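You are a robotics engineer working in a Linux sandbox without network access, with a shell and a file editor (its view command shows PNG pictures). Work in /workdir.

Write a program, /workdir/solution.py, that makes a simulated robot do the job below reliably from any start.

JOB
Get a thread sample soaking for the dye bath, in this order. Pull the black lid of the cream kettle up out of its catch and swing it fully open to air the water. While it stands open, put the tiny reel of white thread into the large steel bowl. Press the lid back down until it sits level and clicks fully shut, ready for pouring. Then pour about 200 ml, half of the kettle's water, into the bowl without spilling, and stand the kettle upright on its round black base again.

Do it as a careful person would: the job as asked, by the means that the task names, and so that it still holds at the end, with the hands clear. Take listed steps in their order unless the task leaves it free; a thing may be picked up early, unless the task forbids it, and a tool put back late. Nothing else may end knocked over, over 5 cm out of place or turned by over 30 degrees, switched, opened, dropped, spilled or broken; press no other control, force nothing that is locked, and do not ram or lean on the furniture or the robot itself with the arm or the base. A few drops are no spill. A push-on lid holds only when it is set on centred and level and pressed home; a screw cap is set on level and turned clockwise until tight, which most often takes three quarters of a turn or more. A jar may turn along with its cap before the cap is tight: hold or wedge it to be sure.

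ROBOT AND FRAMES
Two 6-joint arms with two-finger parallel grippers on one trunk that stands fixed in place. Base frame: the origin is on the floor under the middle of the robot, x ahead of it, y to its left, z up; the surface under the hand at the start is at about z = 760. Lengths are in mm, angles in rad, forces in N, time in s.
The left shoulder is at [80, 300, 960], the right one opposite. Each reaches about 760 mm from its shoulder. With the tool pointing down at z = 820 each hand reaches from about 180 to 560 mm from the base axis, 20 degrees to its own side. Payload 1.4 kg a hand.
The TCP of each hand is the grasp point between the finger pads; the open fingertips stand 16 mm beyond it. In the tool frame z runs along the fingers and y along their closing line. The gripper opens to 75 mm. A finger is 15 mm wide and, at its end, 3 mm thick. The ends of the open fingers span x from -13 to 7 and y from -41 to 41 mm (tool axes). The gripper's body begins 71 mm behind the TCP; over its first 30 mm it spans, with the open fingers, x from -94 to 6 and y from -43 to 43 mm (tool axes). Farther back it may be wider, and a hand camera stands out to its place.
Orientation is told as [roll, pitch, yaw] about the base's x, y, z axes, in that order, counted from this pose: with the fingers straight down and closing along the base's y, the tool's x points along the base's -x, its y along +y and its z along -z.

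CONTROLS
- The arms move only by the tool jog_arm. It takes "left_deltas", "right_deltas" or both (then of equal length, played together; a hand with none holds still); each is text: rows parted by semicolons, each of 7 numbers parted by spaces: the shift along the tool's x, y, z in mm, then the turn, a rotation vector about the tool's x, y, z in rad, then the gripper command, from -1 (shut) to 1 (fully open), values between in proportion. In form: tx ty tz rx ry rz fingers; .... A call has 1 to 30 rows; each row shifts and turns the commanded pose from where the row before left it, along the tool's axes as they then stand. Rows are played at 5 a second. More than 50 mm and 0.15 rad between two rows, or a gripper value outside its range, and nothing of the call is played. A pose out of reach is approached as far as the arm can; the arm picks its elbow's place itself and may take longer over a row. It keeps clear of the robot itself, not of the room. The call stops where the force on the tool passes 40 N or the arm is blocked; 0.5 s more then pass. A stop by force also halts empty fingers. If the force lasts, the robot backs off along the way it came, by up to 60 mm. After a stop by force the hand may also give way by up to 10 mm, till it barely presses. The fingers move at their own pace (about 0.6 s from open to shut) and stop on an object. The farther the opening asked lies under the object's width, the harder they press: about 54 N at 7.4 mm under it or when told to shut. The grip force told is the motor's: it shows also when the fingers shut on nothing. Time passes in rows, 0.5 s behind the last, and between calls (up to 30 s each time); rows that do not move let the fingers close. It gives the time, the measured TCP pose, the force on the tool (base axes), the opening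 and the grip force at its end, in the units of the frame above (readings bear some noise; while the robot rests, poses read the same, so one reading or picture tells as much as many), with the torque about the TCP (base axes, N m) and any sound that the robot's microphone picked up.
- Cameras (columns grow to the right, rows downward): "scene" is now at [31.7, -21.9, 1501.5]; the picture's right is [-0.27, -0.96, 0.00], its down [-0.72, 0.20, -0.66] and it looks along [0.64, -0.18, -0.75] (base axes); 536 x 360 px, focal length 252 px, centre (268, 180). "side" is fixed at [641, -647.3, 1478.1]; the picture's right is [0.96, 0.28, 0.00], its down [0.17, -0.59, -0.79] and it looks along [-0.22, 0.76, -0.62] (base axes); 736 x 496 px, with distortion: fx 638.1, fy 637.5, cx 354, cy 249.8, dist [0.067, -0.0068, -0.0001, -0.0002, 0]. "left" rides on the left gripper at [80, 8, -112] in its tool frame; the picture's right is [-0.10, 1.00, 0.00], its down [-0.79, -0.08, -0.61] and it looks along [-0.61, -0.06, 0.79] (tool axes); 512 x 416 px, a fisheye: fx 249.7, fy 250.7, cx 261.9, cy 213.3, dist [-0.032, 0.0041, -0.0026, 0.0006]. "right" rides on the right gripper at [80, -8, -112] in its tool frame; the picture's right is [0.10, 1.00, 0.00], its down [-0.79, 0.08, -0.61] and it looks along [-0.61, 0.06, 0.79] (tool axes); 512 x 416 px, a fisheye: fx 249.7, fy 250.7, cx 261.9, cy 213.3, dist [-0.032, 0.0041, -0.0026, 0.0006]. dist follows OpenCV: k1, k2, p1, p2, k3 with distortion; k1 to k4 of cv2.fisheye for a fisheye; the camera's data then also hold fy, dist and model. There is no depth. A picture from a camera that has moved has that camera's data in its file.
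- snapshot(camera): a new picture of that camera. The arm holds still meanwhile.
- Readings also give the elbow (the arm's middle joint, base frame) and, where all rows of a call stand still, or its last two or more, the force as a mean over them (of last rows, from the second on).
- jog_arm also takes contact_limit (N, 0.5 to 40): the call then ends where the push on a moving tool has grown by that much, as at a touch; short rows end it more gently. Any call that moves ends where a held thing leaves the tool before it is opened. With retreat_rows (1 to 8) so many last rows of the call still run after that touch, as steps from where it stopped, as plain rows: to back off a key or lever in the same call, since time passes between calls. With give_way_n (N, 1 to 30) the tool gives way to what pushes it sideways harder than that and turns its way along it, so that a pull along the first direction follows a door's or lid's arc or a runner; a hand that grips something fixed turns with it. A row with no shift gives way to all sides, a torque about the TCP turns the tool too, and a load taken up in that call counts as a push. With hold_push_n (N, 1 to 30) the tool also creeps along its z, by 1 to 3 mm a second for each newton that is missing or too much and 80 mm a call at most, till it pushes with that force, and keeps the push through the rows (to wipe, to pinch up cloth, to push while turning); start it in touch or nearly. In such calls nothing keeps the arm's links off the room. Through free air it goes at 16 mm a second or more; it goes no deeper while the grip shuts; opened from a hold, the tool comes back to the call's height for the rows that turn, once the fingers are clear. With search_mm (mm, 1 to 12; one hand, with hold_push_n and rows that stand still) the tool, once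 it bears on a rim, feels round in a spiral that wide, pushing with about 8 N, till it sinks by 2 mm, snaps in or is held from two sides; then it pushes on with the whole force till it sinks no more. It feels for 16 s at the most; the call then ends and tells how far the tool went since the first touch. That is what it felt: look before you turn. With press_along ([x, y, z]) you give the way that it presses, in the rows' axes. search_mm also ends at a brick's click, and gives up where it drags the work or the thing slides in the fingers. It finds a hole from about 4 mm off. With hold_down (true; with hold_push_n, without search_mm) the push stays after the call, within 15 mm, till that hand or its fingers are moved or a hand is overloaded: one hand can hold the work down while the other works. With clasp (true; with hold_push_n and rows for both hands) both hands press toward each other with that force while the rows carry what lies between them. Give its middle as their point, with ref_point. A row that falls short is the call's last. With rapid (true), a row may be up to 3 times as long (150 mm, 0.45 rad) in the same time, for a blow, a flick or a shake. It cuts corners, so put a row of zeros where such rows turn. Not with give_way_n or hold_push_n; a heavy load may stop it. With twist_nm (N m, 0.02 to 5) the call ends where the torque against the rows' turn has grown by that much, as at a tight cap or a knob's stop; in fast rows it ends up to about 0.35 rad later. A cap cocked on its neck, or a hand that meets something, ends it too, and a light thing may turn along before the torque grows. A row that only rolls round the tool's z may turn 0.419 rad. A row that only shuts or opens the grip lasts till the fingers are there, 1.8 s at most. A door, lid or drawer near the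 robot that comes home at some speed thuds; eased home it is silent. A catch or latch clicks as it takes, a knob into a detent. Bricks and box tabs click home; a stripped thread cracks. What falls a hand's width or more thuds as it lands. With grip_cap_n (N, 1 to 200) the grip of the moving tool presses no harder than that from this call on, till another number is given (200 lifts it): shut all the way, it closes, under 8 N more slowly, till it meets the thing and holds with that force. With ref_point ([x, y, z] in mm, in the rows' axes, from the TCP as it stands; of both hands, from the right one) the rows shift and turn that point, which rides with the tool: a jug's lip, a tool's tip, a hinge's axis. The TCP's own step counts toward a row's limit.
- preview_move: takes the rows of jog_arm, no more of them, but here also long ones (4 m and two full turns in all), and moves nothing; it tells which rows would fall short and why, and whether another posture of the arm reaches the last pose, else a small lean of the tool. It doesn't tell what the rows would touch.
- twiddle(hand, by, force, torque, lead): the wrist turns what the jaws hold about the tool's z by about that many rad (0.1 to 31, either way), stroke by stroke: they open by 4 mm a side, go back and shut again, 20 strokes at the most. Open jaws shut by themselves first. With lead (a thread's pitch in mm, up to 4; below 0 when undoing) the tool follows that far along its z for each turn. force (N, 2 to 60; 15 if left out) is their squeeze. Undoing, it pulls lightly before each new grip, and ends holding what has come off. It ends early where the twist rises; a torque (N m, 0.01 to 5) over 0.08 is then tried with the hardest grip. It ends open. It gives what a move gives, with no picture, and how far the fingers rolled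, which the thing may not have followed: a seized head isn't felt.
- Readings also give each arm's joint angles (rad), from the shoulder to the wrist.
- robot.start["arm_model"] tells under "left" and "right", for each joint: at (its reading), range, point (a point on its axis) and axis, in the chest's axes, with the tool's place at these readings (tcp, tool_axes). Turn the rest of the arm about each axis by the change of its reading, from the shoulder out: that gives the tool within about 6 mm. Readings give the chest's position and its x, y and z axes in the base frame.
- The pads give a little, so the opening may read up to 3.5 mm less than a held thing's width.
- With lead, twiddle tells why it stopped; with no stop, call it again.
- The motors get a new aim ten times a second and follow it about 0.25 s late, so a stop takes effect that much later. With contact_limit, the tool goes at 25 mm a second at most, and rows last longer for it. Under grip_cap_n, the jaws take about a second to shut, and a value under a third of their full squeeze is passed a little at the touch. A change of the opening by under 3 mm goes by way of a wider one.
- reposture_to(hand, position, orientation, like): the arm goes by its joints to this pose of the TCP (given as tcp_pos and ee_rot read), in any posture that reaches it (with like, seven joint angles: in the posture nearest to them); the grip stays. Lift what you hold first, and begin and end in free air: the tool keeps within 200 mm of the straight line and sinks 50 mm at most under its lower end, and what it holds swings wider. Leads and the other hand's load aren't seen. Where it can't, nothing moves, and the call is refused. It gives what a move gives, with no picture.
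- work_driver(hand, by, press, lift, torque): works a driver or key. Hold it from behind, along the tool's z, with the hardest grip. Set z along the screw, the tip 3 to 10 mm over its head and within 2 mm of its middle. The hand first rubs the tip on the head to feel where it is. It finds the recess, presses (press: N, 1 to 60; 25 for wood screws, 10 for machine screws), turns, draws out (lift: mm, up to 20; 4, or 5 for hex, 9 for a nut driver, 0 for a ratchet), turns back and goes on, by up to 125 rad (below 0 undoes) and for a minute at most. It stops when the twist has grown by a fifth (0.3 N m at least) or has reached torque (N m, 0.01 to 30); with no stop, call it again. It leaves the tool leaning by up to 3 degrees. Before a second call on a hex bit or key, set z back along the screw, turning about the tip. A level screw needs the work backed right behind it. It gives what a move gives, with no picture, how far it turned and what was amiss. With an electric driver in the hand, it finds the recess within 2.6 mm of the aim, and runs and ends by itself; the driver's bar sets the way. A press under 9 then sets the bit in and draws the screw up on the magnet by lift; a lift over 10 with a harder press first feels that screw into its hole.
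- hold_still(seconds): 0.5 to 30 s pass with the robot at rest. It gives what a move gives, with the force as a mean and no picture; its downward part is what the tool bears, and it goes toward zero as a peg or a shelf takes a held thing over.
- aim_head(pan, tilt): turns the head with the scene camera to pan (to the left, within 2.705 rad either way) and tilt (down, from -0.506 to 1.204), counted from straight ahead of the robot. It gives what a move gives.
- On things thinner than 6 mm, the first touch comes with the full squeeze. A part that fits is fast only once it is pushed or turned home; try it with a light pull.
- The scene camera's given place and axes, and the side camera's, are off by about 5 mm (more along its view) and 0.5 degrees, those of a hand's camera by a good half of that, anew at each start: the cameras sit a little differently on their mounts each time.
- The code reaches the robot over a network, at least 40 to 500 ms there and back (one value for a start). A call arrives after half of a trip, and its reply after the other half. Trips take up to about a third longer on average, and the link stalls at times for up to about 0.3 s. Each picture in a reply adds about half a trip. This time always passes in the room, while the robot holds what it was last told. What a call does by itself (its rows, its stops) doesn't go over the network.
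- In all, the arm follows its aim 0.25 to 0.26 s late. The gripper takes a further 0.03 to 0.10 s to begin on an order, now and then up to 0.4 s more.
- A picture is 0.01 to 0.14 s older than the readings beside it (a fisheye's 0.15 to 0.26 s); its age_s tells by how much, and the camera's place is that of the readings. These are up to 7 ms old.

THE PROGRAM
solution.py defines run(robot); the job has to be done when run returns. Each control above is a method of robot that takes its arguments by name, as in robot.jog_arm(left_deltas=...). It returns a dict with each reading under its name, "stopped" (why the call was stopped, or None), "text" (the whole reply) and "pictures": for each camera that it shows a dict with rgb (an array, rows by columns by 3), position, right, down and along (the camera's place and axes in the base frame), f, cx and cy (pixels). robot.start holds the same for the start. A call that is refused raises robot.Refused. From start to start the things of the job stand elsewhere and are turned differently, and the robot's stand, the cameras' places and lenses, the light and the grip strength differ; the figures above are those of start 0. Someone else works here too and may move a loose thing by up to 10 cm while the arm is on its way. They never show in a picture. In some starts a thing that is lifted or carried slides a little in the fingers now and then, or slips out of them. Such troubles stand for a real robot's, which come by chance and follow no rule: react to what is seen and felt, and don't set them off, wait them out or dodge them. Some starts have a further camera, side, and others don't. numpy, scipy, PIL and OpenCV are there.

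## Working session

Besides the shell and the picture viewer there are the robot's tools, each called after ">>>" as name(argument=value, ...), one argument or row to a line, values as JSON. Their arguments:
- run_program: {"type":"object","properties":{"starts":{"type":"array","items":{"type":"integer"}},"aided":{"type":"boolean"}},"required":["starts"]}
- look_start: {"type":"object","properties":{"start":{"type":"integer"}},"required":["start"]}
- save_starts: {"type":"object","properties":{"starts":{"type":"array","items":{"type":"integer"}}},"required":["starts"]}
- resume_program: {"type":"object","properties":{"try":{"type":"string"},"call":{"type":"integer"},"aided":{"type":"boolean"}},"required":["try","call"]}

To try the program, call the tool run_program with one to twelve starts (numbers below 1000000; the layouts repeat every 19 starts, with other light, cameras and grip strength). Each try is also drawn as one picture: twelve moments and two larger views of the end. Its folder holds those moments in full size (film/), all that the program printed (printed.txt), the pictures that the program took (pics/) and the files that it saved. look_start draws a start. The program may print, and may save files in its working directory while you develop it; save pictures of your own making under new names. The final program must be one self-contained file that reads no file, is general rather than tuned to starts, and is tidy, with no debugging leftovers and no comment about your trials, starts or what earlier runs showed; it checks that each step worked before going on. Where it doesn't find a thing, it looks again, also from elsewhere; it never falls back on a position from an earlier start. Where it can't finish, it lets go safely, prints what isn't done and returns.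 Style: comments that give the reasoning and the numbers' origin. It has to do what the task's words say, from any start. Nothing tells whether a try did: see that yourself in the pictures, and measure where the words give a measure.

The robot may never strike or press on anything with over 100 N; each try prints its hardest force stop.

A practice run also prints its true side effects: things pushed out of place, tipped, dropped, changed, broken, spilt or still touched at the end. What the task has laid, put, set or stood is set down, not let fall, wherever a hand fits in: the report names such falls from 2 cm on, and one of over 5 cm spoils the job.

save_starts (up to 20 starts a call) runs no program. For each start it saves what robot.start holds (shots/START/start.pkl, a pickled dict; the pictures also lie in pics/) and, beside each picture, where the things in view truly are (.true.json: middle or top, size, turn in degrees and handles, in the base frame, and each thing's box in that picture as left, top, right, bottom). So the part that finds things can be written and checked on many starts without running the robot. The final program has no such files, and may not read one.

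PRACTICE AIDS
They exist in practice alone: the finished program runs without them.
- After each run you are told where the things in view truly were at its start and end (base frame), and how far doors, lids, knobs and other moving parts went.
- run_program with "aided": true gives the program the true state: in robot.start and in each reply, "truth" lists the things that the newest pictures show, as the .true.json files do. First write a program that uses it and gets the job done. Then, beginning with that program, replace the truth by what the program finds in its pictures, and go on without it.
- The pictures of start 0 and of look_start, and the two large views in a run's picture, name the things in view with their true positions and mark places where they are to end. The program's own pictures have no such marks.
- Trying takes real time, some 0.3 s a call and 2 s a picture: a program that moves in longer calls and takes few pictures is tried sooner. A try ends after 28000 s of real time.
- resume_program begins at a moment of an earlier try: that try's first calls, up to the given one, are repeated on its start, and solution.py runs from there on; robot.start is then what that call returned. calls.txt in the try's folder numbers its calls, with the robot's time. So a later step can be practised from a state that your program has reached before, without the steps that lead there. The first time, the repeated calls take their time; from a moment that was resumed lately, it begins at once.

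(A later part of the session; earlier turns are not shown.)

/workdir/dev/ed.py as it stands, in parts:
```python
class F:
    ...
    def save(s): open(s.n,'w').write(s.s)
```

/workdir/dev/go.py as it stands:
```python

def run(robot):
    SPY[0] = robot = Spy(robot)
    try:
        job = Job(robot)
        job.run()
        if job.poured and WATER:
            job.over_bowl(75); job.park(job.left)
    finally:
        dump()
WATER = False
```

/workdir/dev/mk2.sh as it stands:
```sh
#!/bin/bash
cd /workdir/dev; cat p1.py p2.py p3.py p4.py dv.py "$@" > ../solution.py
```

>>> run_program(
  starts=[923221,543143,450413,659255,150602,377374,911323,957723,980341,799391,916736,326205],
)

```text
start 923221: the program ran to its end; ended at 284 s after 178 calls; force stops 0; side effects: none; picture: runs/053_start923221/film.png
truly, at the start (base frame, mm): kettle lid middle [561.0, -143.0, 975.0], turned to -0.0 degrees (shut 0.0, open 82.0); thread spool middle [405.0, 132.0, 781.0], turned 65.0 degrees; dye bowl middle [580.0, 120.0, 822.0], turned -90.0 degrees; kettle middle [560.0, -171.0, 874.0], turned -90.0 degrees; kettle base top [560.0, -140.0, 777.0], turned 0.0 degrees; kettle switch middle [463.0, -195.0, 798.0], turned to 0.0 degrees (shut 0.0, open 14.0); kettle plug middle [540.0, -380.0, 781.0], turned -90.0 degrees; kettle base cord middle [569.0, -268.0, 769.0]; kettle base middle [560.0, -140.0, 771.0], turned -90.0 degrees; ball winder core middle [740.0, -180.0, 807.0], turned -90.0 degrees; ball winder core middle [800.0, -260.0, 807.0], turned -90.0 degrees; taut yarn hank middle [676.0, 600.0, 813.0], turned -90.0 degrees; ball winder crank middle [660.0, -620.0, 823.0], turned to 0.0 degrees (shut 0.0, open 360.0)
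truly, at the end (base frame, mm): kettle lid middle [564.0, -144.0, 975.0], turned to -0.0 degrees (shut 0.0, open 82.0); thread spool middle [617.0, 116.0, 778.0], turned -41.0 degrees; dye bowl middle [580.0, 120.0, 822.0], turned -90.0 degrees; kettle middle [564.0, -172.0, 874.0], turned -88.0 degrees; kettle plug middle [540.0, -380.0, 781.0], turned -90.0 degrees; kettle switch middle [468.0, -198.0, 798.0], turned to 0.0 degrees (shut 0.0, open 14.0); kettle base cord middle [569.0, -268.0, 769.0]; ball winder crank middle [660.0, -620.0, 823.0], turned to 0.0 degrees (shut 0.0, open 360.0); taut yarn hank middle [676.0, 600.0, 813.0], turned -90.0 degrees
truly, parts that move: kettle lid turns from 0 (shut) to 82 (open) degrees: -0 at the start, -0 to 82 on the way, -0 at the end; kettle switch turns from 0 (shut) to 14 (open) degrees: 0 at the start, 0 to 0 on the way, 0 at the end; ball winder crank turns from 0 (shut) to 360 (open) degrees: 0 at the start, 0 to 0 on the way, 0 at the end; ball winder chuck turns from 0 (shut) to 360 (open) degrees: 0 at the start, 0 to 0 on the way, 0 at the end
done

start 543143: the program ran to its end; ended at 289 s after 173 calls; force stops 0; side effects: none; picture: runs/053_start543143/film.png
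truly, at the start (base frame, mm): kettle lid middle [561.0, -143.0, 975.0], turned to -0.0 degrees (shut 0.0, open 82.0); thread spool middle [412.0, 257.0, 781.0], turned 84.0 degrees; dye bowl middle [580.0, 120.0, 822.0], turned -90.0 degrees; kettle middle [560.0, -171.0, 874.0], turned -90.0 degrees; kettle switch middle [463.0, -195.0, 798.0], turned to 0.0 degrees (shut 0.0, open 14.0); kettle plug middle [540.0, -380.0, 781.0], turned -90.0 degrees; kettle base cord middle [569.0, -268.0, 769.0]; kettle base middle [560.0, -140.0, 771.0], turned -90.0 degrees; ball winder core middle [740.0, -180.0, 807.0], turned -90.0 degrees; ball winder core middle [800.0, -260.0, 807.0], turned -90.0 degrees; taut yarn hank middle [676.0, 600.0, 813.0], turned -90.0 degrees; ball winder crank middle [660.0, -620.0, 823.0], turned to 0.0 degrees (shut 0.0, open 360.0)
truly, at the end (base frame, mm): kettle lid middle [562.0, -144.0, 975.0], turned to -0.0 degrees (shut 0.0, open 82.0); thread spool middle [604.0, 112.0, 778.0], turned -50.0 degrees; dye bowl middle [580.0, 120.0, 822.0], turned -90.0 degrees; kettle middle [563.0, -172.0, 874.0], turned -87.0 degrees; kettle plug middle [540.0, -380.0, 781.0], turned -90.0 degrees; kettle switch middle [468.0, -201.0, 798.0], turned to 0.0 degrees (shut 0.0, open 14.0); kettle base cord middle [569.0, -268.0, 769.0]; ball winder crank middle [660.0, -620.0, 823.0], turned to 0.0 degrees (shut 0.0, open 360.0); taut yarn hank middle [676.0, 600.0, 813.0], turned -90.0 degrees
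truly, parts that move: kettle lid turns from 0 (shut) to 82 (open) degrees: -0 at the start, -0 to 82 on the way, -0 at the end; kettle switch turns from 0 (shut) to 14 (open) degrees: 0 at the start, 0 to 0 on the way, 0 at the end; ball winder crank turns from 0 (shut) to 360 (open) degrees: 0 at the start, 0 to 0 on the way, 0 at the end; ball winder chuck turns from 0 (shut) to 360 (open) degrees: 0 at the start, 0 to 0 on the way, 0 at the end; spool winder run key slides from 0 (shut) to 2 (open) mm: -0 at the start, -0 to -0 on the way, -0 at the end
done

start 450413: the program ran to its end; ended at 419 s after 159 calls; force stops 0; side effects: none; picture: runs/053_start450413/film.png
truly, at the start (base frame, mm): kettle lid middle [611.0, -143.0, 975.0], turned to -0.0 degrees (shut 0.0, open 82.0); thread spool middle [412.0, 168.0, 781.0], turned -135.0 degrees; dye bowl middle [638.0, 132.0, 822.0], turned -10.0 degrees; kettle middle [610.0, -171.0, 874.0], turned -90.0 degrees; kettle switch middle [513.0, -195.0, 798.0], turned to 0.0 degrees (shut 0.0, open 14.0); kettle plug middle [590.0, -380.0, 781.0], turned -90.0 degrees; kettle base cord middle [619.0, -268.0, 769.0]; kettle base middle [610.0, -140.0, 771.0], turned -90.0 degrees; ball winder core middle [790.0, -180.0, 807.0], turned -90.0 degrees
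truly, at the end (base frame, mm): kettle lid middle [612.0, -195.0, 1032.0], turned to 82.0 degrees (shut 0.0, open 82.0); thread spool middle [437.0, 74.0, 781.0], turned -131.0 degrees; dye bowl middle [638.0, 132.0, 822.0], turned -10.0 degrees; kettle middle [611.0, -173.0, 874.0], turned -88.0 degrees; kettle plug middle [590.0, -380.0, 781.0], turned -90.0 degrees; kettle switch middle [515.0, -200.0, 798.0], turned to 0.0 degrees (shut 0.0, open 14.0); kettle base cord middle [619.0, -268.0, 769.0]
truly, parts that move: kettle lid turns from 0 (shut) to 82 (open) degrees: -0 at the start, -0 to 82 on the way, 82 at the end; kettle switch turns from 0 (shut) to 14 (open) degrees: 0 at the start, 0 to 0 on the way, 0 at the end
put the reel into the bowl: the reel is not to be seen
put the reel into the bowl: the thing is not where it was
put the reel into the bowl: the thing is not where it was
put the reel into the bowl: the thing is not where it was
put the reel into the bowl: the thing is not where it was
put the reel into the bowl: the thing is not where it was
not done: put the reel into the bowl, shut the lid, pour and stand the kettle back

start 659255: the program ran to its end; ended at 342 s after 187 calls; force stops 0; side effects: none; picture: runs/053_start659255/film.png
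truly, at the start (base frame, mm): kettle lid middle [561.0, -143.0, 975.0], turned to -0.0 degrees (shut 0.0, open 82.0); thread spool middle [412.0, 253.0, 781.0], turned 74.0 degrees; dye bowl middle [590.0, 125.0, 822.0], turned 174.0 degrees; kettle middle [560.0, -171.0, 874.0], turned -90.0 degrees; kettle switch middle [463.0, -195.0, 798.0], turned to 0.0 degrees (shut 0.0, open 14.0); kettle plug middle [540.0, -380.0, 781.0], turned -90.0 degrees; kettle base cord middle [569.0, -268.0, 769.0]; kettle base middle [560.0, -140.0, 771.0], turned -90.0 degrees; ball winder core middle [740.0, -180.0, 807.0], turned -90.0 degrees; ball winder core middle [800.0, -260.0, 807.0], turned -90.0 degrees; taut yarn hank middle [676.0, 600.0, 813.0], turned -90.0 degrees; ball winder crank middle [660.0, -620.0, 823.0], turned to 0.0 degrees (shut 0.0, open 360.0)
truly, at the end (base frame, mm): kettle lid middle [560.0, -144.0, 975.0], turned to -0.0 degrees (shut 0.0, open 82.0); thread spool middle [624.0, 123.0, 778.0], turned -40.0 degrees; dye bowl middle [590.0, 125.0, 822.0], turned 174.0 degrees; kettle middle [560.0, -172.0, 874.0], turned -88.0 degrees; kettle plug middle [540.0, -380.0, 781.0], turned -90.0 degrees; kettle switch middle [465.0, -199.0, 798.0], turned to 0.0 degrees (shut 0.0, open 14.0); kettle base cord middle [569.0, -268.0, 769.0]; ball winder crank middle [660.0, -620.0, 823.0], turned to 0.0 degrees (shut 0.0, open 360.0); taut yarn hank middle [676.0, 600.0, 813.0], turned -90.0 degrees
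truly, parts that move: kettle lid turns from 0 (shut) to 82 (open) degrees: -0 at the start, -0 to 82 on the way, -0 at the end; kettle switch turns from 0 (shut) to 14 (open) degrees: 0 at the start, 0 to 0 on the way, 0 at the end; ball winder crank turns from 0 (shut) to 360 (open) degrees: 0 at the start, 0 to 0 on the way, 0 at the end; ball winder chuck turns from 0 (shut) to 360 (open) degrees: 0 at the start, 0 to 0 on the way, 0 at the end
put the reel into the bowl: the thing is not where it was
done

start 150602: the program ran to its end; ended at 274 s after 185 calls; force stops 0; side effects: none; picture: runs/053_start150602/film.png
truly, at the start (base frame, mm): kettle lid middle [611.0, -143.0, 975.0], turned to -0.0 degrees (shut 0.0, open 82.0); thread spool middle [418.0, 323.0, 781.0], turned -120.0 degrees; dye bowl middle [630.0, 120.0, 822.0], turned -90.0 degrees; kettle middle [610.0, -171.0, 874.0], turned -90.0 degrees; kettle switch middle [513.0, -195.0, 798.0], turned to 0.0 degrees (shut 0.0, open 14.0); kettle plug middle [590.0, -380.0, 781.0], turned -90.0 degrees; kettle base cord middle [619.0, -268.0, 769.0]; kettle base middle [610.0, -140.0, 771.0], turned -90.0 degrees; ball winder core middle [790.0, -180.0, 807.0], turned -90.0 degrees; taut yarn hank middle [726.0, 600.0, 813.0], turned -90.0 degrees
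truly, at the end (base frame, mm): kettle lid middle [613.0, -143.0, 975.0], turned to -0.0 degrees (shut 0.0, open 82.0); thread spool middle [663.0, 124.0, 778.0], turned 120.0 degrees; dye bowl middle [630.0, 120.0, 822.0], turned -90.0 degrees; kettle middle [610.0, -171.0, 874.0], turned -94.0 degrees; kettle plug middle [590.0, -380.0, 781.0], turned -90.0 degrees; kettle switch middle [513.0, -189.0, 798.0], turned to 0.0 degrees (shut 0.0, open 14.0); kettle base cord middle [619.0, -268.0, 769.0]
truly, parts that move: kettle lid turns from 0 (shut) to 82 (open) degrees: -0 at the start, -0 to 82 on the way, -0 at the end; kettle switch turns from 0 (shut) to 14 (open) degrees: 0 at the start, 0 to 0 on the way, 0 at the end; ball winder crank turns from 0 (shut) to 360 (open) degrees: 0 at the start, 0 to 0 on the way, 0 at the end; ball winder chuck turns from 0 (shut) to 360 (open) degrees: 0 at the start, 0 to 0 on the way, 0 at the end
done

start 377374: the program ran to its end; ended at 307 s after 172 calls; force stops 0; side effects: none; picture: runs/053_start377374/film.png
truly, at the start (base frame, mm): kettle lid middle [561.0, -93.0, 975.0], turned to -0.0 degrees (shut 0.0, open 82.0); thread spool middle [342.0, 359.0, 781.0], turned -43.0 degrees; dye bowl middle [561.0, 171.0, 822.0], turned -100.0 degrees; kettle middle [560.0, -121.0, 874.0], turned -90.0 degrees; kettle plug middle [540.0, -330.0, 781.0], turned -90.0 degrees; kettle switch middle [463.0, -145.0, 798.0], turned to 0.0 degrees (shut 0.0, open 14.0); kettle base cord middle [569.0, -218.0, 769.0]; kettle base middle [560.0, -90.0, 771.0], turned -90.0 degrees; ball winder crank middle [660.0, -570.0, 823.0], turned to 0.0 degrees (shut 0.0, open 360.0); ball winder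 core middle [740.0, -130.0, 807.0], turned -90.0 degrees; ball winder core middle [800.0, -210.0, 807.0], turned -90.0 degrees
truly, at the end (base frame, mm): kettle lid middle [560.0, -93.0, 975.0], turned to -0.0 degrees (shut 0.0, open 82.0); thread spool middle [586.0, 183.0, 778.0], turned 134.0 degrees; dye bowl middle [561.0, 171.0, 822.0], turned -100.0 degrees; kettle middle [560.0, -121.0, 874.0], turned -90.0 degrees; kettle plug middle [540.0, -330.0, 781.0], turned -90.0 degrees; ball winder crank middle [660.0, -570.0, 823.0], turned to 0.0 degrees (shut 0.0, open 360.0); kettle switch middle [463.0, -145.0, 798.0], turned to 0.0 degrees (shut 0.0, open 14.0); kettle base cord middle [569.0, -218.0, 769.0]
truly, parts that move: kettle lid turns from 0 (shut) to 82 (open) degrees: -0 at the start, -0 to 82 on the way, -0 at the end; kettle switch turns from 0 (shut) to 14 (open) degrees: 0 at the start, 0 to 0 on the way, 0 at the end; ball winder crank turns from 0 (shut) to 360 (open) degrees: 0 at the start, 0 to 0 on the way, 0 at the end; ball winder chuck turns from 0 (shut) to 360 (open) degrees: 0 at the start, 0 to 0 on the way, 0 at the end; spool winder run key slides from 0 (shut) to 2 (open) mm: -0 at the start, -0 to -0 on the way, -0 at the end
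done

start 911323: the program ran to its end; ended at 282 s after 179 calls; force stops 0; side effects: none; picture: runs/053_start911323/film.png
truly, at the start (base frame, mm): kettle lid middle [611.0, -143.0, 975.0], turned to -0.0 degrees (shut 0.0, open 82.0); thread spool middle [454.0, 37.0, 781.0], turned -80.0 degrees; dye bowl middle [637.0, 129.0, 822.0], turned 172.0 degrees; kettle middle [610.0, -171.0, 874.0], turned -90.0 degrees; kettle switch middle [513.0, -195.0, 798.0], turned to 0.0 degrees (shut 0.0, open 14.0); kettle plug middle [590.0, -380.0, 781.0], turned -90.0 degrees; kettle base cord middle [619.0, -268.0, 769.0]; kettle base middle [610.0, -140.0, 771.0], turned -90.0 degrees; ball winder core middle [790.0, -180.0, 807.0], turned -90.0 degrees
truly, at the end (base frame, mm): kettle lid middle [610.0, -143.0, 975.0], turned to -0.0 degrees (shut 0.0, open 82.0); thread spool middle [674.0, 125.0, 778.0], turned 132.0 degrees; dye bowl middle [637.0, 129.0, 822.0], turned 172.0 degrees; kettle middle [609.0, -171.0, 874.0], turned -90.0 degrees; kettle plug middle [590.0, -380.0, 781.0], turned -90.0 degrees; kettle switch middle [512.0, -194.0, 798.0], turned to 0.0 degrees (shut 0.0, open 14.0); kettle base cord middle [619.0, -268.0, 769.0]
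truly, parts that move: kettle lid turns from 0 (shut) to 82 (open) degrees: -0 at the start, -0 to 82 on the way, -0 at the end; kettle switch turns from 0 (shut) to 14 (open) degrees: 0 at the start, 0 to 0 on the way, 0 at the end; ball winder crank turns from 0 (shut) to 360 (open) degrees: 0 at the start, 0 to 0 on the way, 0 at the end; ball winder chuck turns from 0 (shut) to 360 (open) degrees: 0 at the start, 0 to 0 on the way, 0 at the end
done

start 957723: the program ran to its end; ended at 365 s after 197 calls; force stops 0; side effects: none; picture: runs/053_start957723/film.png
truly, at the start (base frame, mm): kettle lid middle [561.0, -143.0, 975.0], turned to -0.0 degrees (shut 0.0, open 82.0); thread spool middle [412.0, 257.0, 781.0], turned 84.0 degrees; dye bowl middle [580.0, 120.0, 822.0], turned -90.0 degrees; kettle middle [560.0, -171.0, 874.0], turned -90.0 degrees; kettle switch middle [463.0, -195.0, 798.0], turned to 0.0 degrees (shut 0.0, open 14.0); kettle plug middle [540.0, -380.0, 781.0], turned -90.0 degrees; kettle base cord middle [569.0, -268.0, 769.0]; kettle base middle [560.0, -140.0, 771.0], turned -90.0 degrees; ball winder core middle [740.0, -180.0, 807.0], turned -90.0 degrees; ball winder core middle [800.0, -260.0, 807.0], turned -90.0 degrees; ball winder crank middle [660.0, -620.0, 823.0], turned to 0.0 degrees (shut 0.0, open 360.0); taut yarn hank middle [676.0, 600.0, 813.0], turned -90.0 degrees
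truly, at the end (base frame, mm): kettle lid middle [561.0, -143.0, 975.0], turned to -0.0 degrees (shut 0.0, open 82.0); thread spool middle [613.0, 115.0, 778.0], turned -45.0 degrees; dye bowl middle [580.0, 120.0, 822.0], turned -90.0 degrees; kettle middle [562.0, -171.0, 874.0], turned -87.0 degrees; kettle plug middle [540.0, -380.0, 781.0], turned -90.0 degrees; kettle switch middle [467.0, -201.0, 798.0], turned to 0.0 degrees (shut 0.0, open 14.0); kettle base cord middle [569.0, -268.0, 769.0]; ball winder crank middle [660.0, -620.0, 823.0], turned to 0.0 degrees (shut 0.0, open 360.0); taut yarn hank middle [676.0, 600.0, 813.0], turned -90.0 degrees
truly, parts that move: kettle lid turns from 0 (shut) to 82 (open) degrees: -0 at the start, -0 to 82 on the way, -0 at the end; kettle switch turns from 0 (shut) to 14 (open) degrees: 0 at the start, 0 to 0 on the way, 0 at the end; ball winder crank turns from 0 (shut) to 360 (open) degrees: 0 at the start, 0 to 0 on the way, 0 at the end; ball winder chuck turns from 0 (shut) to 360 (open) degrees: 0 at the start, 0 to 0 on the way, 0 at the end
put the reel into the bowl: the thing is not where it was
done

start 980341: the program ran to its end; ended at 306 s after 184 calls; force stops 0; side effects: none; picture: runs/053_start980341/film.png
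truly, at the start (base frame, mm): kettle lid middle [511.0, -143.0, 975.0], turned to -0.0 degrees (shut 0.0, open 82.0); thread spool middle [352.0, 285.0, 781.0], turned -145.0 degrees; dye bowl middle [520.0, 107.0, 822.0], turned -84.0 degrees; kettle middle [510.0, -171.0, 874.0], turned -90.0 degrees; kettle switch middle [413.0, -195.0, 798.0], turned to 0.0 degrees (shut 0.0, open 14.0); kettle plug middle [490.0, -380.0, 781.0], turned -90.0 degrees; kettle base cord middle [519.0, -268.0, 769.0]; kettle base middle [510.0, -140.0, 771.0], turned -90.0 degrees; ball winder core middle [690.0, -180.0, 807.0], turned -90.0 degrees; ball winder core middle [750.0, -260.0, 807.0], turned -90.0 degrees; taut yarn hank middle [626.0, 600.0, 813.0], turned -90.0 degrees; ball winder crank middle [610.0, -620.0, 823.0], turned to 0.0 degrees (shut 0.0, open 360.0); empty spool middle [750.0, -40.0, 811.0], turned -90.0 degrees; ball winder chuck middle [760.0, -548.0, 811.0], turned to 0.0 degrees (shut 0.0, open 360.0)
truly, at the end (base frame, mm): kettle lid middle [513.0, -143.0, 975.0], turned to -0.0 degrees (shut 0.0, open 82.0); thread spool middle [548.0, 97.0, 778.0], turned 122.0 degrees; dye bowl middle [520.0, 107.0, 822.0], turned -84.0 degrees; kettle middle [513.0, -171.0, 874.0], turned -88.0 degrees; kettle plug middle [490.0, -380.0, 781.0], turned -90.0 degrees; kettle switch middle [418.0, -199.0, 798.0], turned to 0.0 degrees (shut 0.0, open 14.0); kettle base cord middle [519.0, -268.0, 769.0]; ball winder crank middle [610.0, -620.0, 823.0], turned to 0.0 degrees (shut 0.0, open 360.0); taut yarn hank middle [626.0, 600.0, 813.0], turned -90.0 degrees; kettle base middle [510.0, -140.0, 771.0], turned -90.0 degrees
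truly, parts that move: kettle lid turns from 0 (shut) to 82 (open) degrees: -0 at the start, -0 to 82 on the way, -0 at the end; kettle switch turns from 0 (shut) to 14 (open) degrees: 0 at the start, 0 to 0 on the way, 0 at the end; ball winder crank turns from 0 (shut) to 360 (open) degrees: 0 at the start, 0 to 0 on the way, 0 at the end; ball winder chuck turns from 0 (shut) to 360 (open) degrees: 0 at the start, 0 to 0 on the way, 0 at the end
put the reel into the bowl: the reel is being moved
done

start 799391: the program ran to its end; ended at 247 s after 170 calls; force stops 0; side effects: none; picture: runs/053_start799391/film.png
truly, at the start (base frame, mm): kettle lid middle [561.0, -93.0, 975.0], turned to -0.0 degrees (shut 0.0, open 82.0); thread spool middle [416.0, 174.0, 781.0], turned 157.0 degrees; dye bowl middle [593.0, 196.0, 822.0], turned 94.0 degrees; kettle middle [560.0, -121.0, 874.0], turned -90.0 degrees; kettle plug middle [540.0, -330.0, 781.0], turned -90.0 degrees; kettle switch middle [463.0, -145.0, 798.0], turned to 0.0 degrees (shut 0.0, open 14.0); kettle base cord middle [569.0, -218.0, 769.0]; kettle base middle [560.0, -90.0, 771.0], turned -90.0 degrees; ball winder crank middle [660.0, -570.0, 823.0], turned to 0.0 degrees (shut 0.0, open 360.0); ball winder core middle [740.0, -130.0, 807.0], turned -90.0 degrees; ball winder core middle [800.0, -210.0, 807.0], turned -90.0 degrees
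truly, at the end (base frame, mm): kettle lid middle [562.0, -93.0, 975.0], turned to -0.0 degrees (shut 0.0, open 82.0); thread spool middle [617.0, 216.0, 778.0], turned 144.0 degrees; dye bowl middle [593.0, 196.0, 822.0], turned 93.0 degrees; kettle middle [562.0, -121.0, 874.0], turned -89.0 degrees; kettle plug middle [540.0, -330.0, 781.0], turned -90.0 degrees; ball winder crank middle [660.0, -570.0, 823.0], turned to 0.0 degrees (shut 0.0, open 360.0); kettle switch middle [466.0, -147.0, 798.0], turned to 0.0 degrees (shut 0.0, open 14.0); kettle base cord middle [569.0, -218.0, 769.0]
truly, parts that move: kettle lid turns from 0 (shut) to 82 (open) degrees: -0 at the start, -0 to 82 on the way, -0 at the end; kettle switch turns from 0 (shut) to 14 (open) degrees: 0 at the start, 0 to 0 on the way, 0 at the end; ball winder crank turns from 0 (shut) to 360 (open) degrees: 0 at the start, 0 to 0 on the way, 0 at the end; ball winder chuck turns from 0 (shut) to 360 (open) degrees: 0 at the start, 0 to 0 on the way, 0 at the end; spool winder run key slides from 0 (shut) to 2 (open) mm: -0 at the start, -0 to -0 on the way, -0 at the end
done

start 916736: the program ran to its end; ended at 310 s after 173 calls; force stops 0; side effects: none; picture: runs/053_start916736/film.png
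truly, at the start (base frame, mm): kettle lid middle [511.0, -93.0, 975.0], turned to -0.0 degrees (shut 0.0, open 82.0); thread spool middle [373.0, 356.0, 781.0], turned 101.0 degrees; dye bowl middle [514.0, 181.0, 822.0], turned 178.0 degrees; kettle middle [510.0, -121.0, 874.0], turned -90.0 degrees; kettle plug middle [490.0, -330.0, 781.0], turned -90.0 degrees; kettle switch middle [413.0, -145.0, 798.0], turned to 0.0 degrees (shut 0.0, open 14.0); kettle base cord middle [519.0, -218.0, 769.0]; kettle base middle [510.0, -90.0, 771.0], turned -90.0 degrees; ball winder core middle [690.0, -130.0, 807.0], turned -90.0 degrees; ball winder crank middle [610.0, -570.0, 823.0], turned to 0.0 degrees (shut 0.0, open 360.0); ball winder core middle [750.0, -210.0, 807.0], turned -90.0 degrees
truly, at the end (base frame, mm): kettle lid middle [511.0, -94.0, 975.0], turned to -0.0 degrees (shut 0.0, open 82.0); thread spool middle [542.0, 178.0, 778.0], turned -40.0 degrees; dye bowl middle [514.0, 181.0, 822.0], turned 178.0 degrees; kettle middle [511.0, -122.0, 874.0], turned -89.0 degrees; kettle plug middle [490.0, -330.0, 781.0], turned -90.0 degrees; ball winder crank middle [610.0, -570.0, 823.0], turned to 0.0 degrees (shut 0.0, open 360.0); kettle switch middle [415.0, -148.0, 798.0], turned to 0.0 degrees (shut 0.0, open 14.0); kettle base cord middle [519.0, -218.0, 769.0]; taut yarn hank middle [626.0, 650.0, 813.0], turned -90.0 degrees
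truly, parts that move: kettle lid turns from 0 (shut) to 82 (open) degrees: -0 at the start, -0 to 82 on the way, -0 at the end; kettle switch turns from 0 (shut) to 14 (open) degrees: 0 at the start, 0 to 0 on the way, 0 at the end; ball winder crank turns from 0 (shut) to 360 (open) degrees: 0 at the start, 0 to 0 on the way, 0 at the end; ball winder chuck turns from 0 (shut) to 360 (open) degrees: 0 at the start, 0 to 0 on the way, 0 at the end
done

start 326205: the program ran to its end; ended at 297 s after 178 calls; force stops 0; side effects: none; picture: runs/053_start326205/film.png
truly, at the start (base frame, mm): kettle lid middle [561.0, -143.0, 975.0], turned to -0.0 degrees (shut 0.0, open 82.0); thread spool middle [390.0, 99.0, 781.0], turned 139.0 degrees; dye bowl middle [571.0, 143.0, 822.0], turned 178.0 degrees; kettle middle [560.0, -171.0, 874.0], turned -90.0 degrees; kettle switch middle [463.0, -195.0, 798.0], turned to 0.0 degrees (shut 0.0, open 14.0); kettle plug middle [540.0, -380.0, 781.0], turned -90.0 degrees; kettle base cord middle [569.0, -268.0, 769.0]; kettle base middle [560.0, -140.0, 771.0], turned -90.0 degrees; ball winder core middle [740.0, -180.0, 807.0], turned -90.0 degrees; ball winder core middle [800.0, -260.0, 807.0], turned -90.0 degrees; taut yarn hank middle [676.0, 600.0, 813.0], turned -90.0 degrees; ball winder crank middle [660.0, -620.0, 823.0], turned to 0.0 degrees (shut 0.0, open 360.0)
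truly, at the end (base frame, mm): kettle lid middle [562.0, -147.0, 975.0], turned to -0.0 degrees (shut 0.0, open 82.0); thread spool middle [601.0, 149.0, 778.0], turned -41.0 degrees; dye bowl middle [571.0, 143.0, 822.0], turned 178.0 degrees; kettle middle [562.0, -175.0, 874.0], turned -89.0 degrees; kettle plug middle [540.0, -380.0, 781.0], turned -90.0 degrees; kettle switch middle [466.0, -201.0, 798.0], turned to 0.0 degrees (shut 0.0, open 14.0); kettle base cord middle [569.0, -268.0, 769.0]; ball winder crank middle [660.0, -620.0, 823.0], turned to 0.0 degrees (shut 0.0, open 360.0); taut yarn hank middle [676.0, 600.0, 813.0], turned -90.0 degrees
truly, parts that move: kettle lid turns from 0 (shut) to 82 (open) degrees: -0 at the start, -0 to 82 on the way, -0 at the end; kettle switch turns from 0 (shut) to 14 (open) degrees: 0 at the start, 0 to 0 on the way, 0 at the end; ball winder crank turns from 0 (shut) to 360 (open) degrees: 0 at the start, 0 to 0 on the way, 0 at the end; ball winder chuck turns from 0 (shut) to 360 (open) degrees: 0 at the start, 0 to 0 on the way, 0 at the end
done
```

```bash
cd /workdir/dev; ls ../runs/053_start450413/pics | grep png | tr '\n' ' '; cat > t51.py <<'E'
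import glob,sys,cv2,numpy as np
from PIL import Image
run=sys.argv[1]; lo,hi=int(sys.argv[2]),int(sys.argv[3]); g=float(sys.argv[4]) if len(sys.argv)>4 else .8
fs=[f for f in sorted(glob.glob(f'/workdir/runs/{run}/pics/*.png')) if lo<=int(f.split('/')[-1][:3])<=hi]
ims=[]
for f in fs:
    im=np.array(Image.open(f).convert('RGB'))
    im=cv2.resize(im[60:300,110:398],(300,250)) if 'scene' in f else cv2.resize(np.ascontiguousarray(im[::-1,::-1][100:416,60:440]),(300,250))
    im=(255*(im/255.)**g).astype(np.uint8); cv2.putText(im,f.split('/')[-1][:3],(4,16),0,.55,(255,255,0),2); ims.append(im)
while len(ims)%6: ims.append(0*ims[0])
Image.fromarray(np.vstack([np.hstack(ims[i:i+6]) for i in range(0,len(ims),6)])).save('/tmp/a.png')
E
python3 t51.py 053_start450413 33 140 1
```

```text
000_left.png 000_right.png 000_scene.png 000_side.png 007_scene.png 010_right.png 012_right.png 016_right.png 019_right.png 030_right.png 035_scene.png 038_scene.png 040_left.png 043_left.png 046_left.png 050_scene.png 052_left.png 055_left.png 058_left.png 062_scene.png 064_left.png 067_left.png 070_left.png 074_left.png 078_left.png 080_left.png 083_left.png 086_scene.png 089_scene.png 091_left.png 094_left.png 096_left.png 100_scene.png 102_left.png 104_left.png 107_left.png 110_scene.png 112_left.png 114_left.png 117_left.png 120_left.png 124_left.png 126_left.png 132_left.png 134_left.png 138_scene.png 140_scene.png 142_left.png 146_left.png 149_left.png 156_left.png 160_scene.png 163_left.png 168_scene.png 171_left.png 176_scene.png 181_left.png 
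```

View /tmp/a.png

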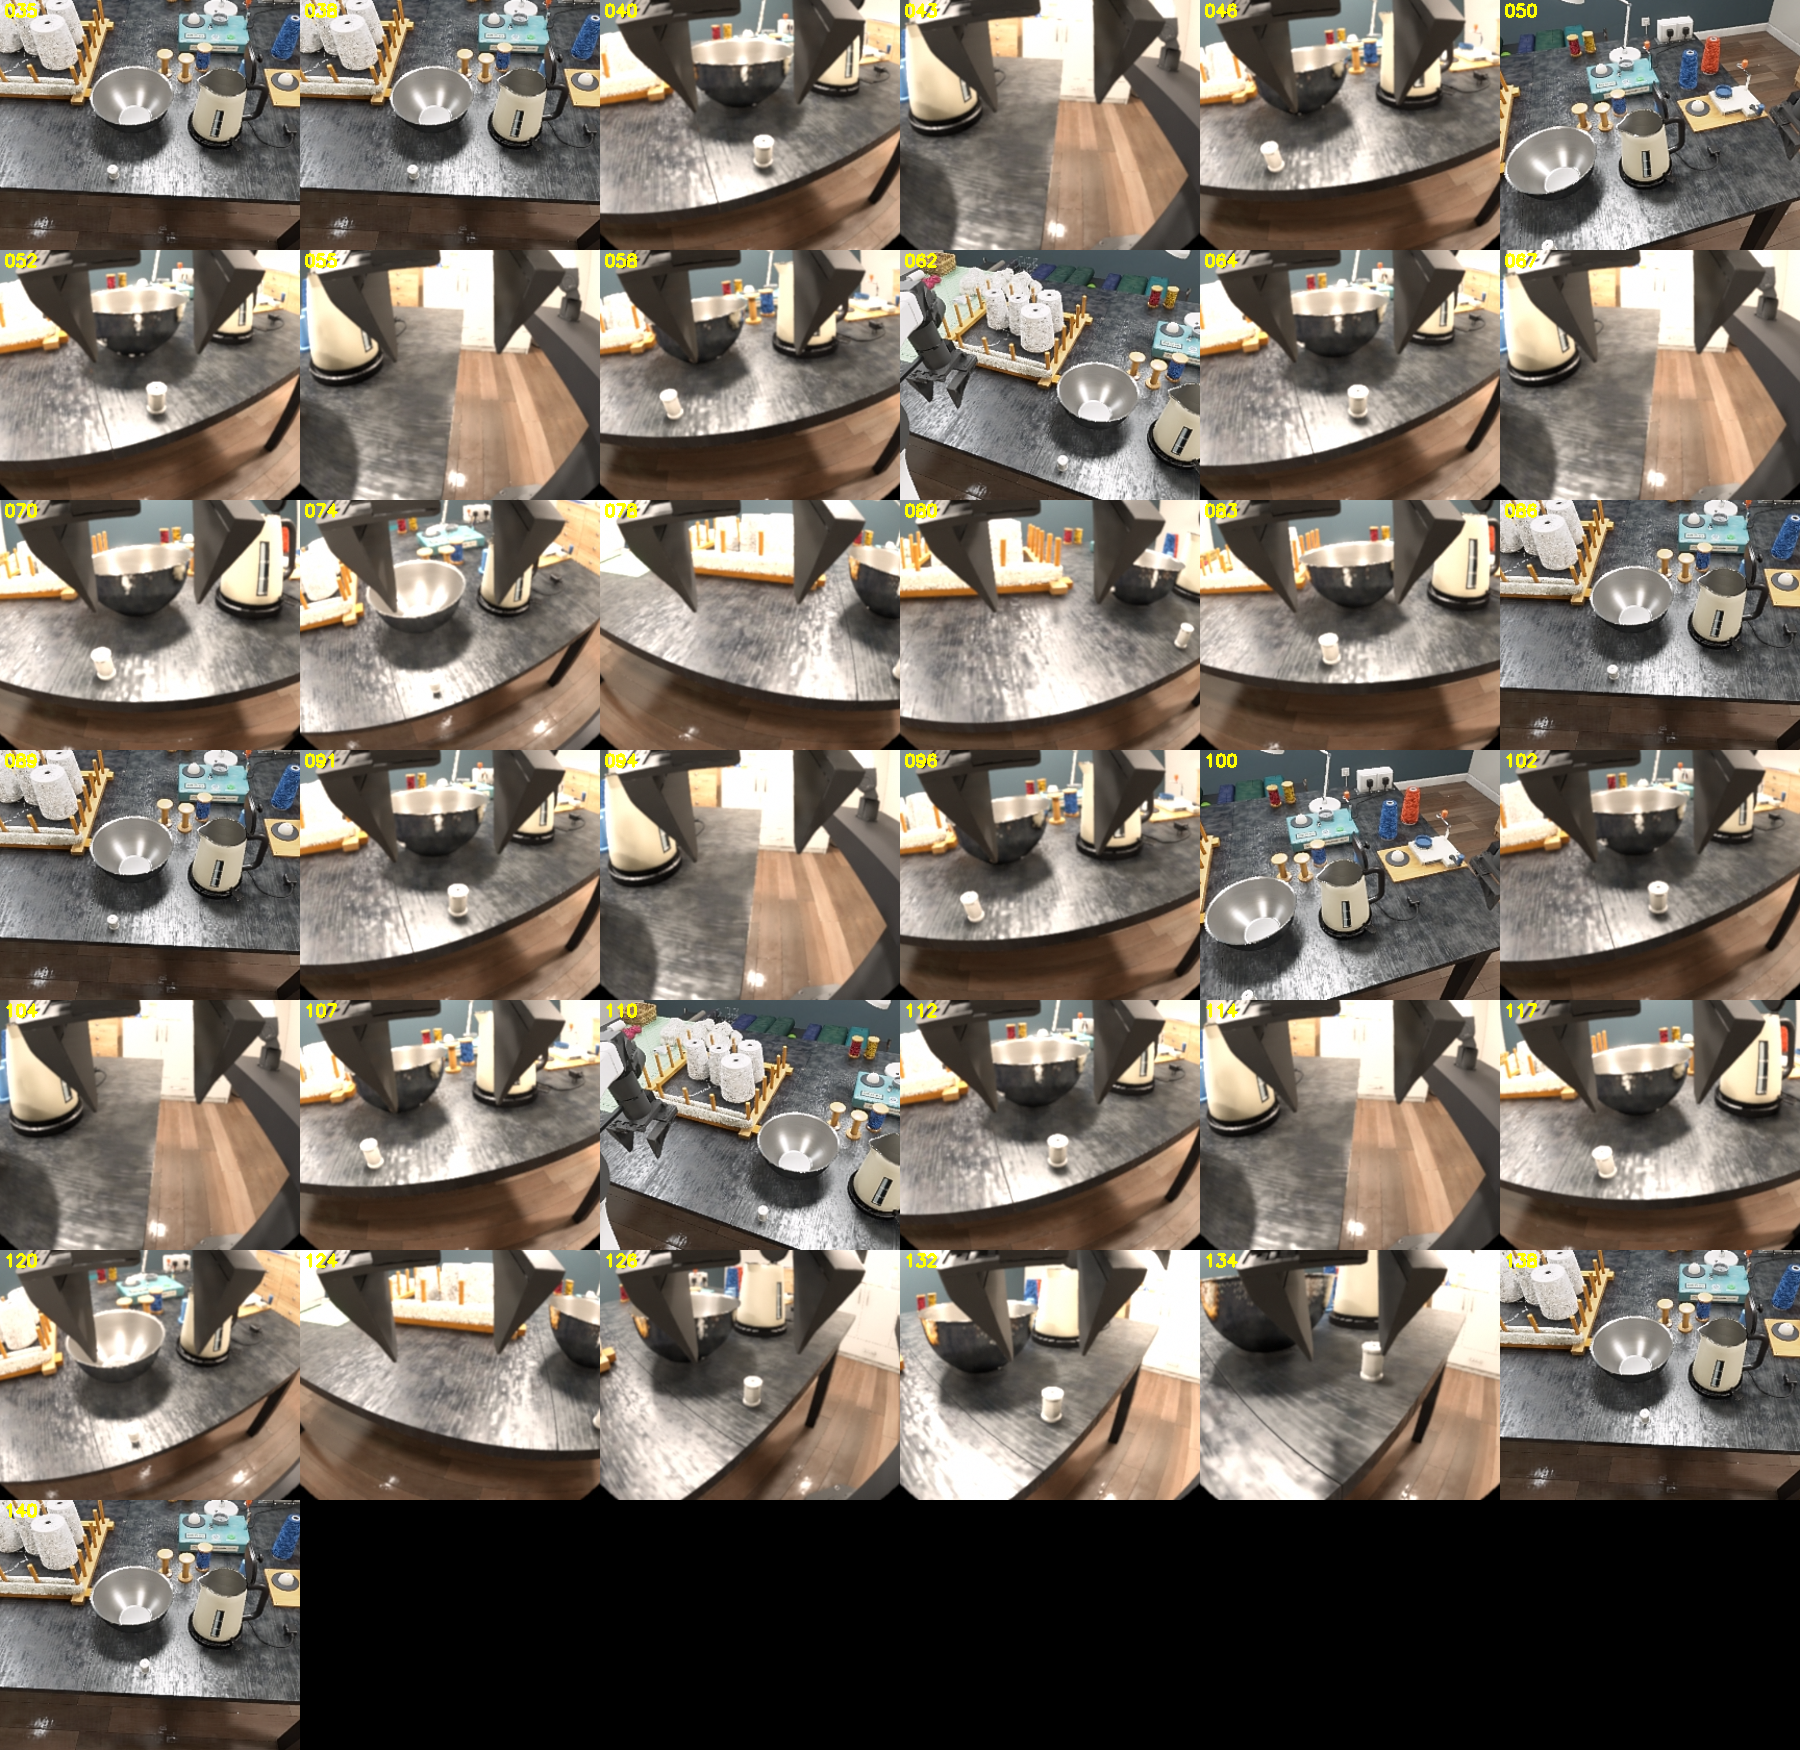

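```bash
cd /workdir/dev; python3 - <<'E'
import glob,cv2,numpy as np
from PIL import Image
fs=[f for f in sorted(glob.glob('/workdir/runs/053_start450413/pics/*.png')) if 141<=int(f.split('/')[-1][:3])]
ims=[]
for f in fs:
    im=np.array(Image.open(f).convert('RGB'))
    im=cv2.resize(im[40:300,110:430],(512,416)) if 'scene' in f else np.ascontiguousarray(im[::-1,::-1])
    cv2.putText(im,f.split('/')[-1][:3],(4,16),0,.55,(255,255,0),2); ims.append(im)
ims=ims[:8]
Image.fromarray(np.vstack([np.hstack(ims[i:i+4]) for i in range(0,len(ims),4)])).save('/tmp/a.png')
E
sed -n 122,159p ../runs/053_start450413/calls.txt | tr '\n' ';'
```

```text
122 323.8 s jog_arm;123 323.9 s snapshot;124 326.0 s jog_arm;125 327.0 s jog_arm;126 329.4 s jog_arm;127 334.6 s jog_arm;128 335.4 s jog_arm;129 335.6 s snapshot;130 337.1 s jog_arm;131 341.5 s jog_arm;132 342.6 s aim_head;133 342.7 s snapshot;134 355.7 s jog_arm;135 356.5 s jog_arm;136 356.6 s snapshot;137 358.1 s jog_arm;138 362.6 s jog_arm;139 363.7 s aim_head;140 363.8 s snapshot;141 376.2 s jog_arm;142 377.0 s jog_arm;143 377.1 s snapshot;144 378.7 s jog_arm;145 383.1 s jog_arm;146 384.2 s aim_head;147 384.3 s snapshot;148 396.6 s jog_arm;149 397.4 s jog_arm;150 398.3 s jog_arm;151 399.2 s jog_arm;152 399.3 s snapshot;153 400.9 s jog_arm;154 405.3 s jog_arm;155 409.3 s jog_arm;156 411.7 s jog_arm;157 412.7 s jog_arm;158 414.9 s jog_arm;159 418.8 s jog_arm;
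```

View /tmp/a.png

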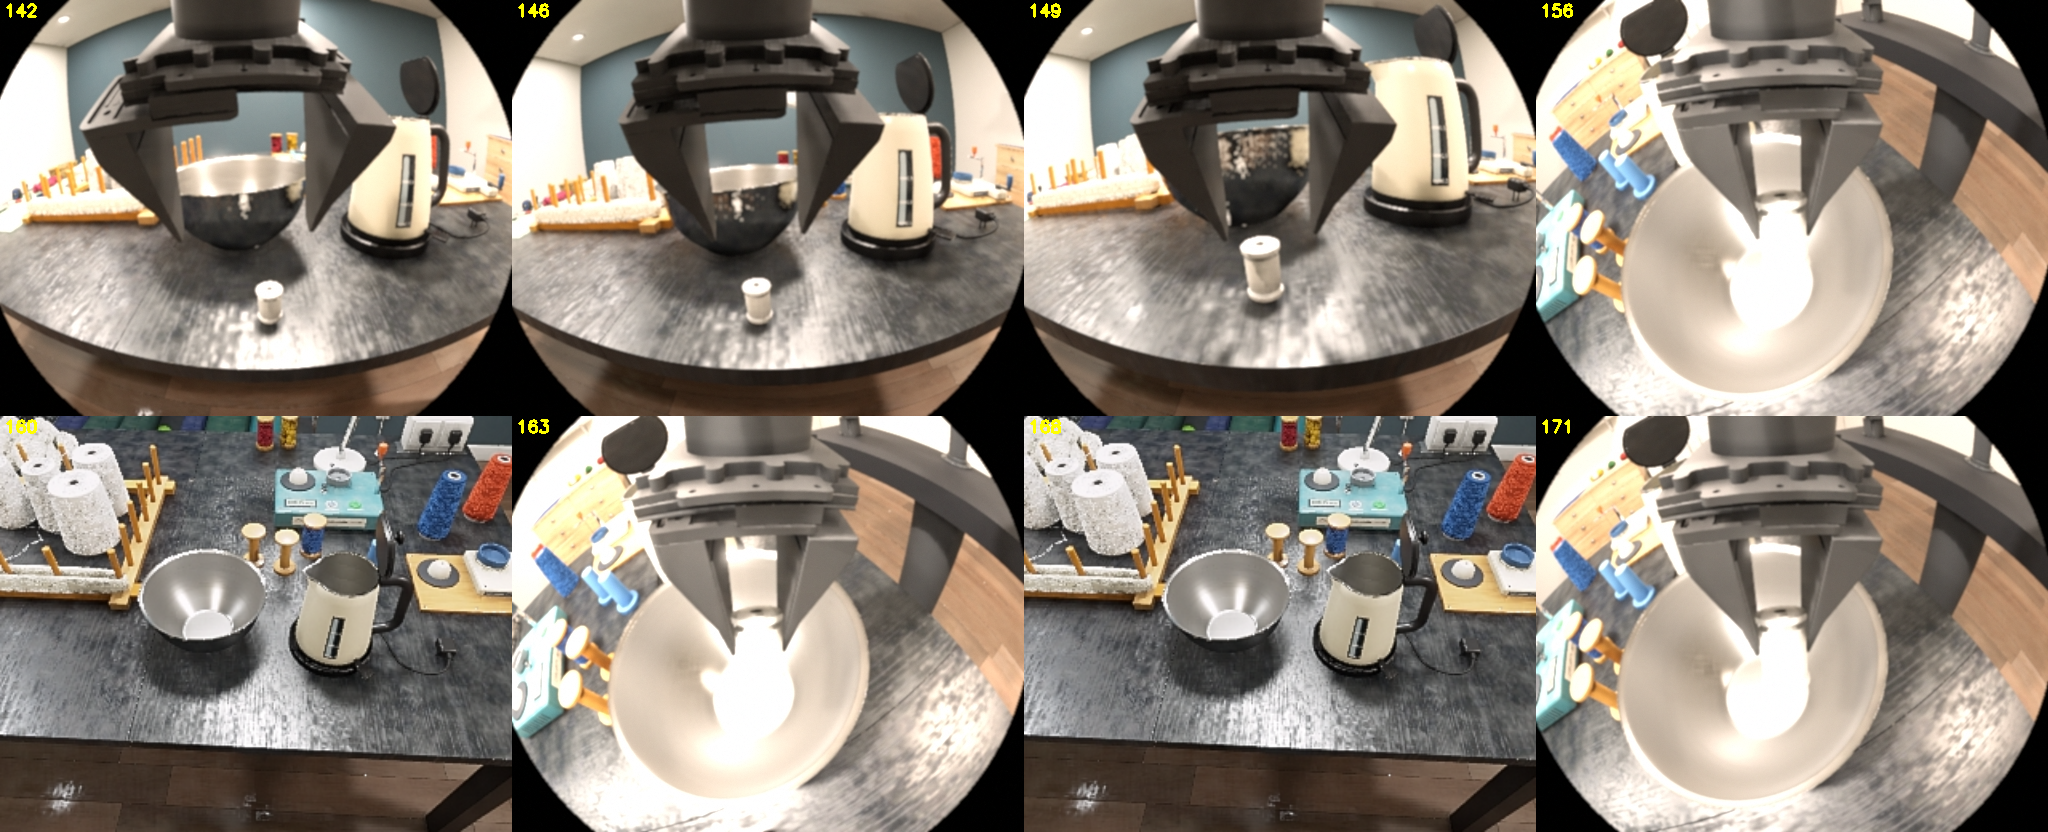

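```bash
cd /workdir/dev; cat > t52.py <<'E'
import glob,numpy as np,cv2,re
from PIL import Image
S={}
for d in glob.glob('/workdir/runs/*_start*')+glob.glob('/workdir/shots/*'):
    s=int(re.findall(r'\d+$',d)[0]) if re.findall(r'\d+$',d) else None
    if s is None or s in S: continue
    r=[]
    for cam in ('left','right','scene'):
        f=glob.glob(f'{d}/pics/*{cam}.png'); f=sorted(f)[:1]
        if not f or ('runs' in d and '/000_' not in f[0]): break
        im=np.array(Image.open(f[0]).convert('RGB')).astype(float)
        if cam=='scene': r.append(np.median(im.mean(2)))
        else: r.append(im[340:400,200:320].mean())   # gripper body
        r.append((im.min(2)>245).mean()*100)
    else: S[s]=r
A=np.array([[s]+r for s,r in S.items()]); print(len(A))
np.set_printoptions(precision=1,suppress=True,linewidth=200)
for k,n in ((1,'left'),(2,'left sat'),(3,'right'),(4,'right sat'),(5,'scene')):
    o=A[np.argsort(A[:,k])]; print(n,np.percentile(A[:,k],[0,10,50,90,100]),'low',[(int(a[0]),round(a[k],1)) for a in o[:4]],'high',[(int(a[0]),round(a[k],1)) for a in o[-6:]])
print(S[450413])
E
python3 t52.py | sed 's/np.float64//g'; ls ../shots | wc -l; cat ../runs/053_start450413/pics/156_left.json; sed -n 1,40p show.py
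```

```text
80
left [45.5 51.4 59.7 68.6 83.2] low [(86500, (45.5)), (16, (46.6)), (671745, (47.6)), (557117, (48.3))] high [(9505, (70.0)), (5, (73.3)), (732590, (74.3)), (19414, (77.4)), (18313, (78.6)), (450413, (83.2))]
left sat [0.  0.  0.2 2.7 5.2] low [(4, (0.0)), (8, (0.0)), (10, (0.0)), (11, (0.0))] high [(34, (3.2)), (20515, (3.2)), (450413, (3.7)), (19414, (3.8)), (18313, (4.0)), (732590, (5.2))]
right [45.1 56.3 63.4 75.9 83.4] low [(3, (45.1)), (10, (49.3)), (2011, (49.7)), (714649, (50.8))] high [(721643, (77.9)), (18, (77.9)), (13909, (78.1)), (4040, (79.2)), (9505, (82.1)), (4, (83.4))]
right sat [0.  0.  0.1 1.2 2.1] low [(14, (0.0)), (3, (0.0)), (36, (0.0)), (832169, (0.0))] high [(12, (1.2)), (4, (1.5)), (4040, (1.6)), (18, (1.7)), (754442, (2.0)), (12808, (2.1))]
scene [ 61.3  75.   89.2 102.5 115. ] low [(105531, (61.3)), (3, (67.3)), (2011, (70.7)), (90246, (72.3))] high [(7, (106.3)), (194323, (106.7)), (102104, (109.3)), (4040, (109.3)), (13909, (111.0)), (18, (115.0))]
[(83.2075462962963), (3.7452110877403846), (66.53120370370371), (0.11549729567307693), (100.0), (0.5778399668325042)]
19
{"position": [611.8, 243.6, 1091.4], "right": [0.7864, -0.4978, 0.3656], "down": [-0.6174, -0.6159, 0.4894], "along": [-0.0185, -0.6107, -0.7917], "f": 249.7, "cx": 261.9, "cy": 213.3, "fy": 250.7, "dist": [-0.032, 0.0041, -0.0026, 0.0006], "model": "fisheye", "age_s": 0.178}#!/usr/bin/env python3
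# show.py run n[:gamma] ... [--full] [--H=400]: the pictures of these calls with their fits
import sys
exec(open('/workdir/dev/p1.py').read()+open('/workdir/dev/p2.py').read())
from dbg2 import *
def logview(e):
    if e['camera'] in('left','right'): v=View(e['cam'],hand_pose(e['read'],e['camera']),e['read'][e['camera']+'_opening'])
    else: v=View(e['cam'])
    return v
def shape_of(f):
    s=globals()[f['name']]
    return s(f['angle']) if f['angle'] is not None else s
def load(run):
    return pickle.load(open(sorted(glob.glob(f'/workdir/runs/{run}*/log.pkl'))[0],'rb'))
if __name__=='__main__':
    args=[a for a in sys.argv[1:] if not a.startswith('--')]; full='--full' in sys.argv; raw='--raw' in sys.argv
    H=int(([a[4:] for a in sys.argv if a.startswith('--H=')] or [400])[0]); ims=[]
    for a in args:
        if not a.isdigit() or a.startswith('0'): L={e['n']:e for e in load(a)}; continue
        e=L[int(a)]; v=logview(e)
        if full or not e['fits']:
            sc=H/v.rgb.shape[0]; im=cv2.resize((255*(v.rgb/255)**.75).astype(np.uint8),None,fx=sc,fy=sc,interpolation=cv2.INTER_CUBIC)
            for f in ([] if raw else e['fits']):
                v.pose=Pose(*f['view']); P=Pose(*f['pose']); o=shape_of(f)(P.inv()(v.pose.p))
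                for p in v.project(P(o[:,:3])): cv2.circle(im,tuple((((p+.5)*sc-.5)*16).astype(int).tolist()),16,(255,0,0),-1,cv2.LINE_AA,4)
            if e['camera']!='scene': im=np.ascontiguousarray(im[::-1,::-1])
            cv2.putText(im,a,(4,16),0,.55,(255,255,0),2); ims.append(im)
        else:
            for f in e['fits']:
                v.pose=Pose(*f['view']); im=overlay(v,Pose(*f['pose']),shape_of(f),H,pad=20)
                if e['camera']!='scene': im=np.ascontiguousarray(im[::-1,::-1])
                cv2.putText(im,f"{a} {f['score']:.2f}",(4,16),0,.55,(255,255,0),2); ims.append(im)
    sheet(ims)
```

```bash
cd /workdir/dev; ./mk2.sh go.py
```

```text
(no output)
```

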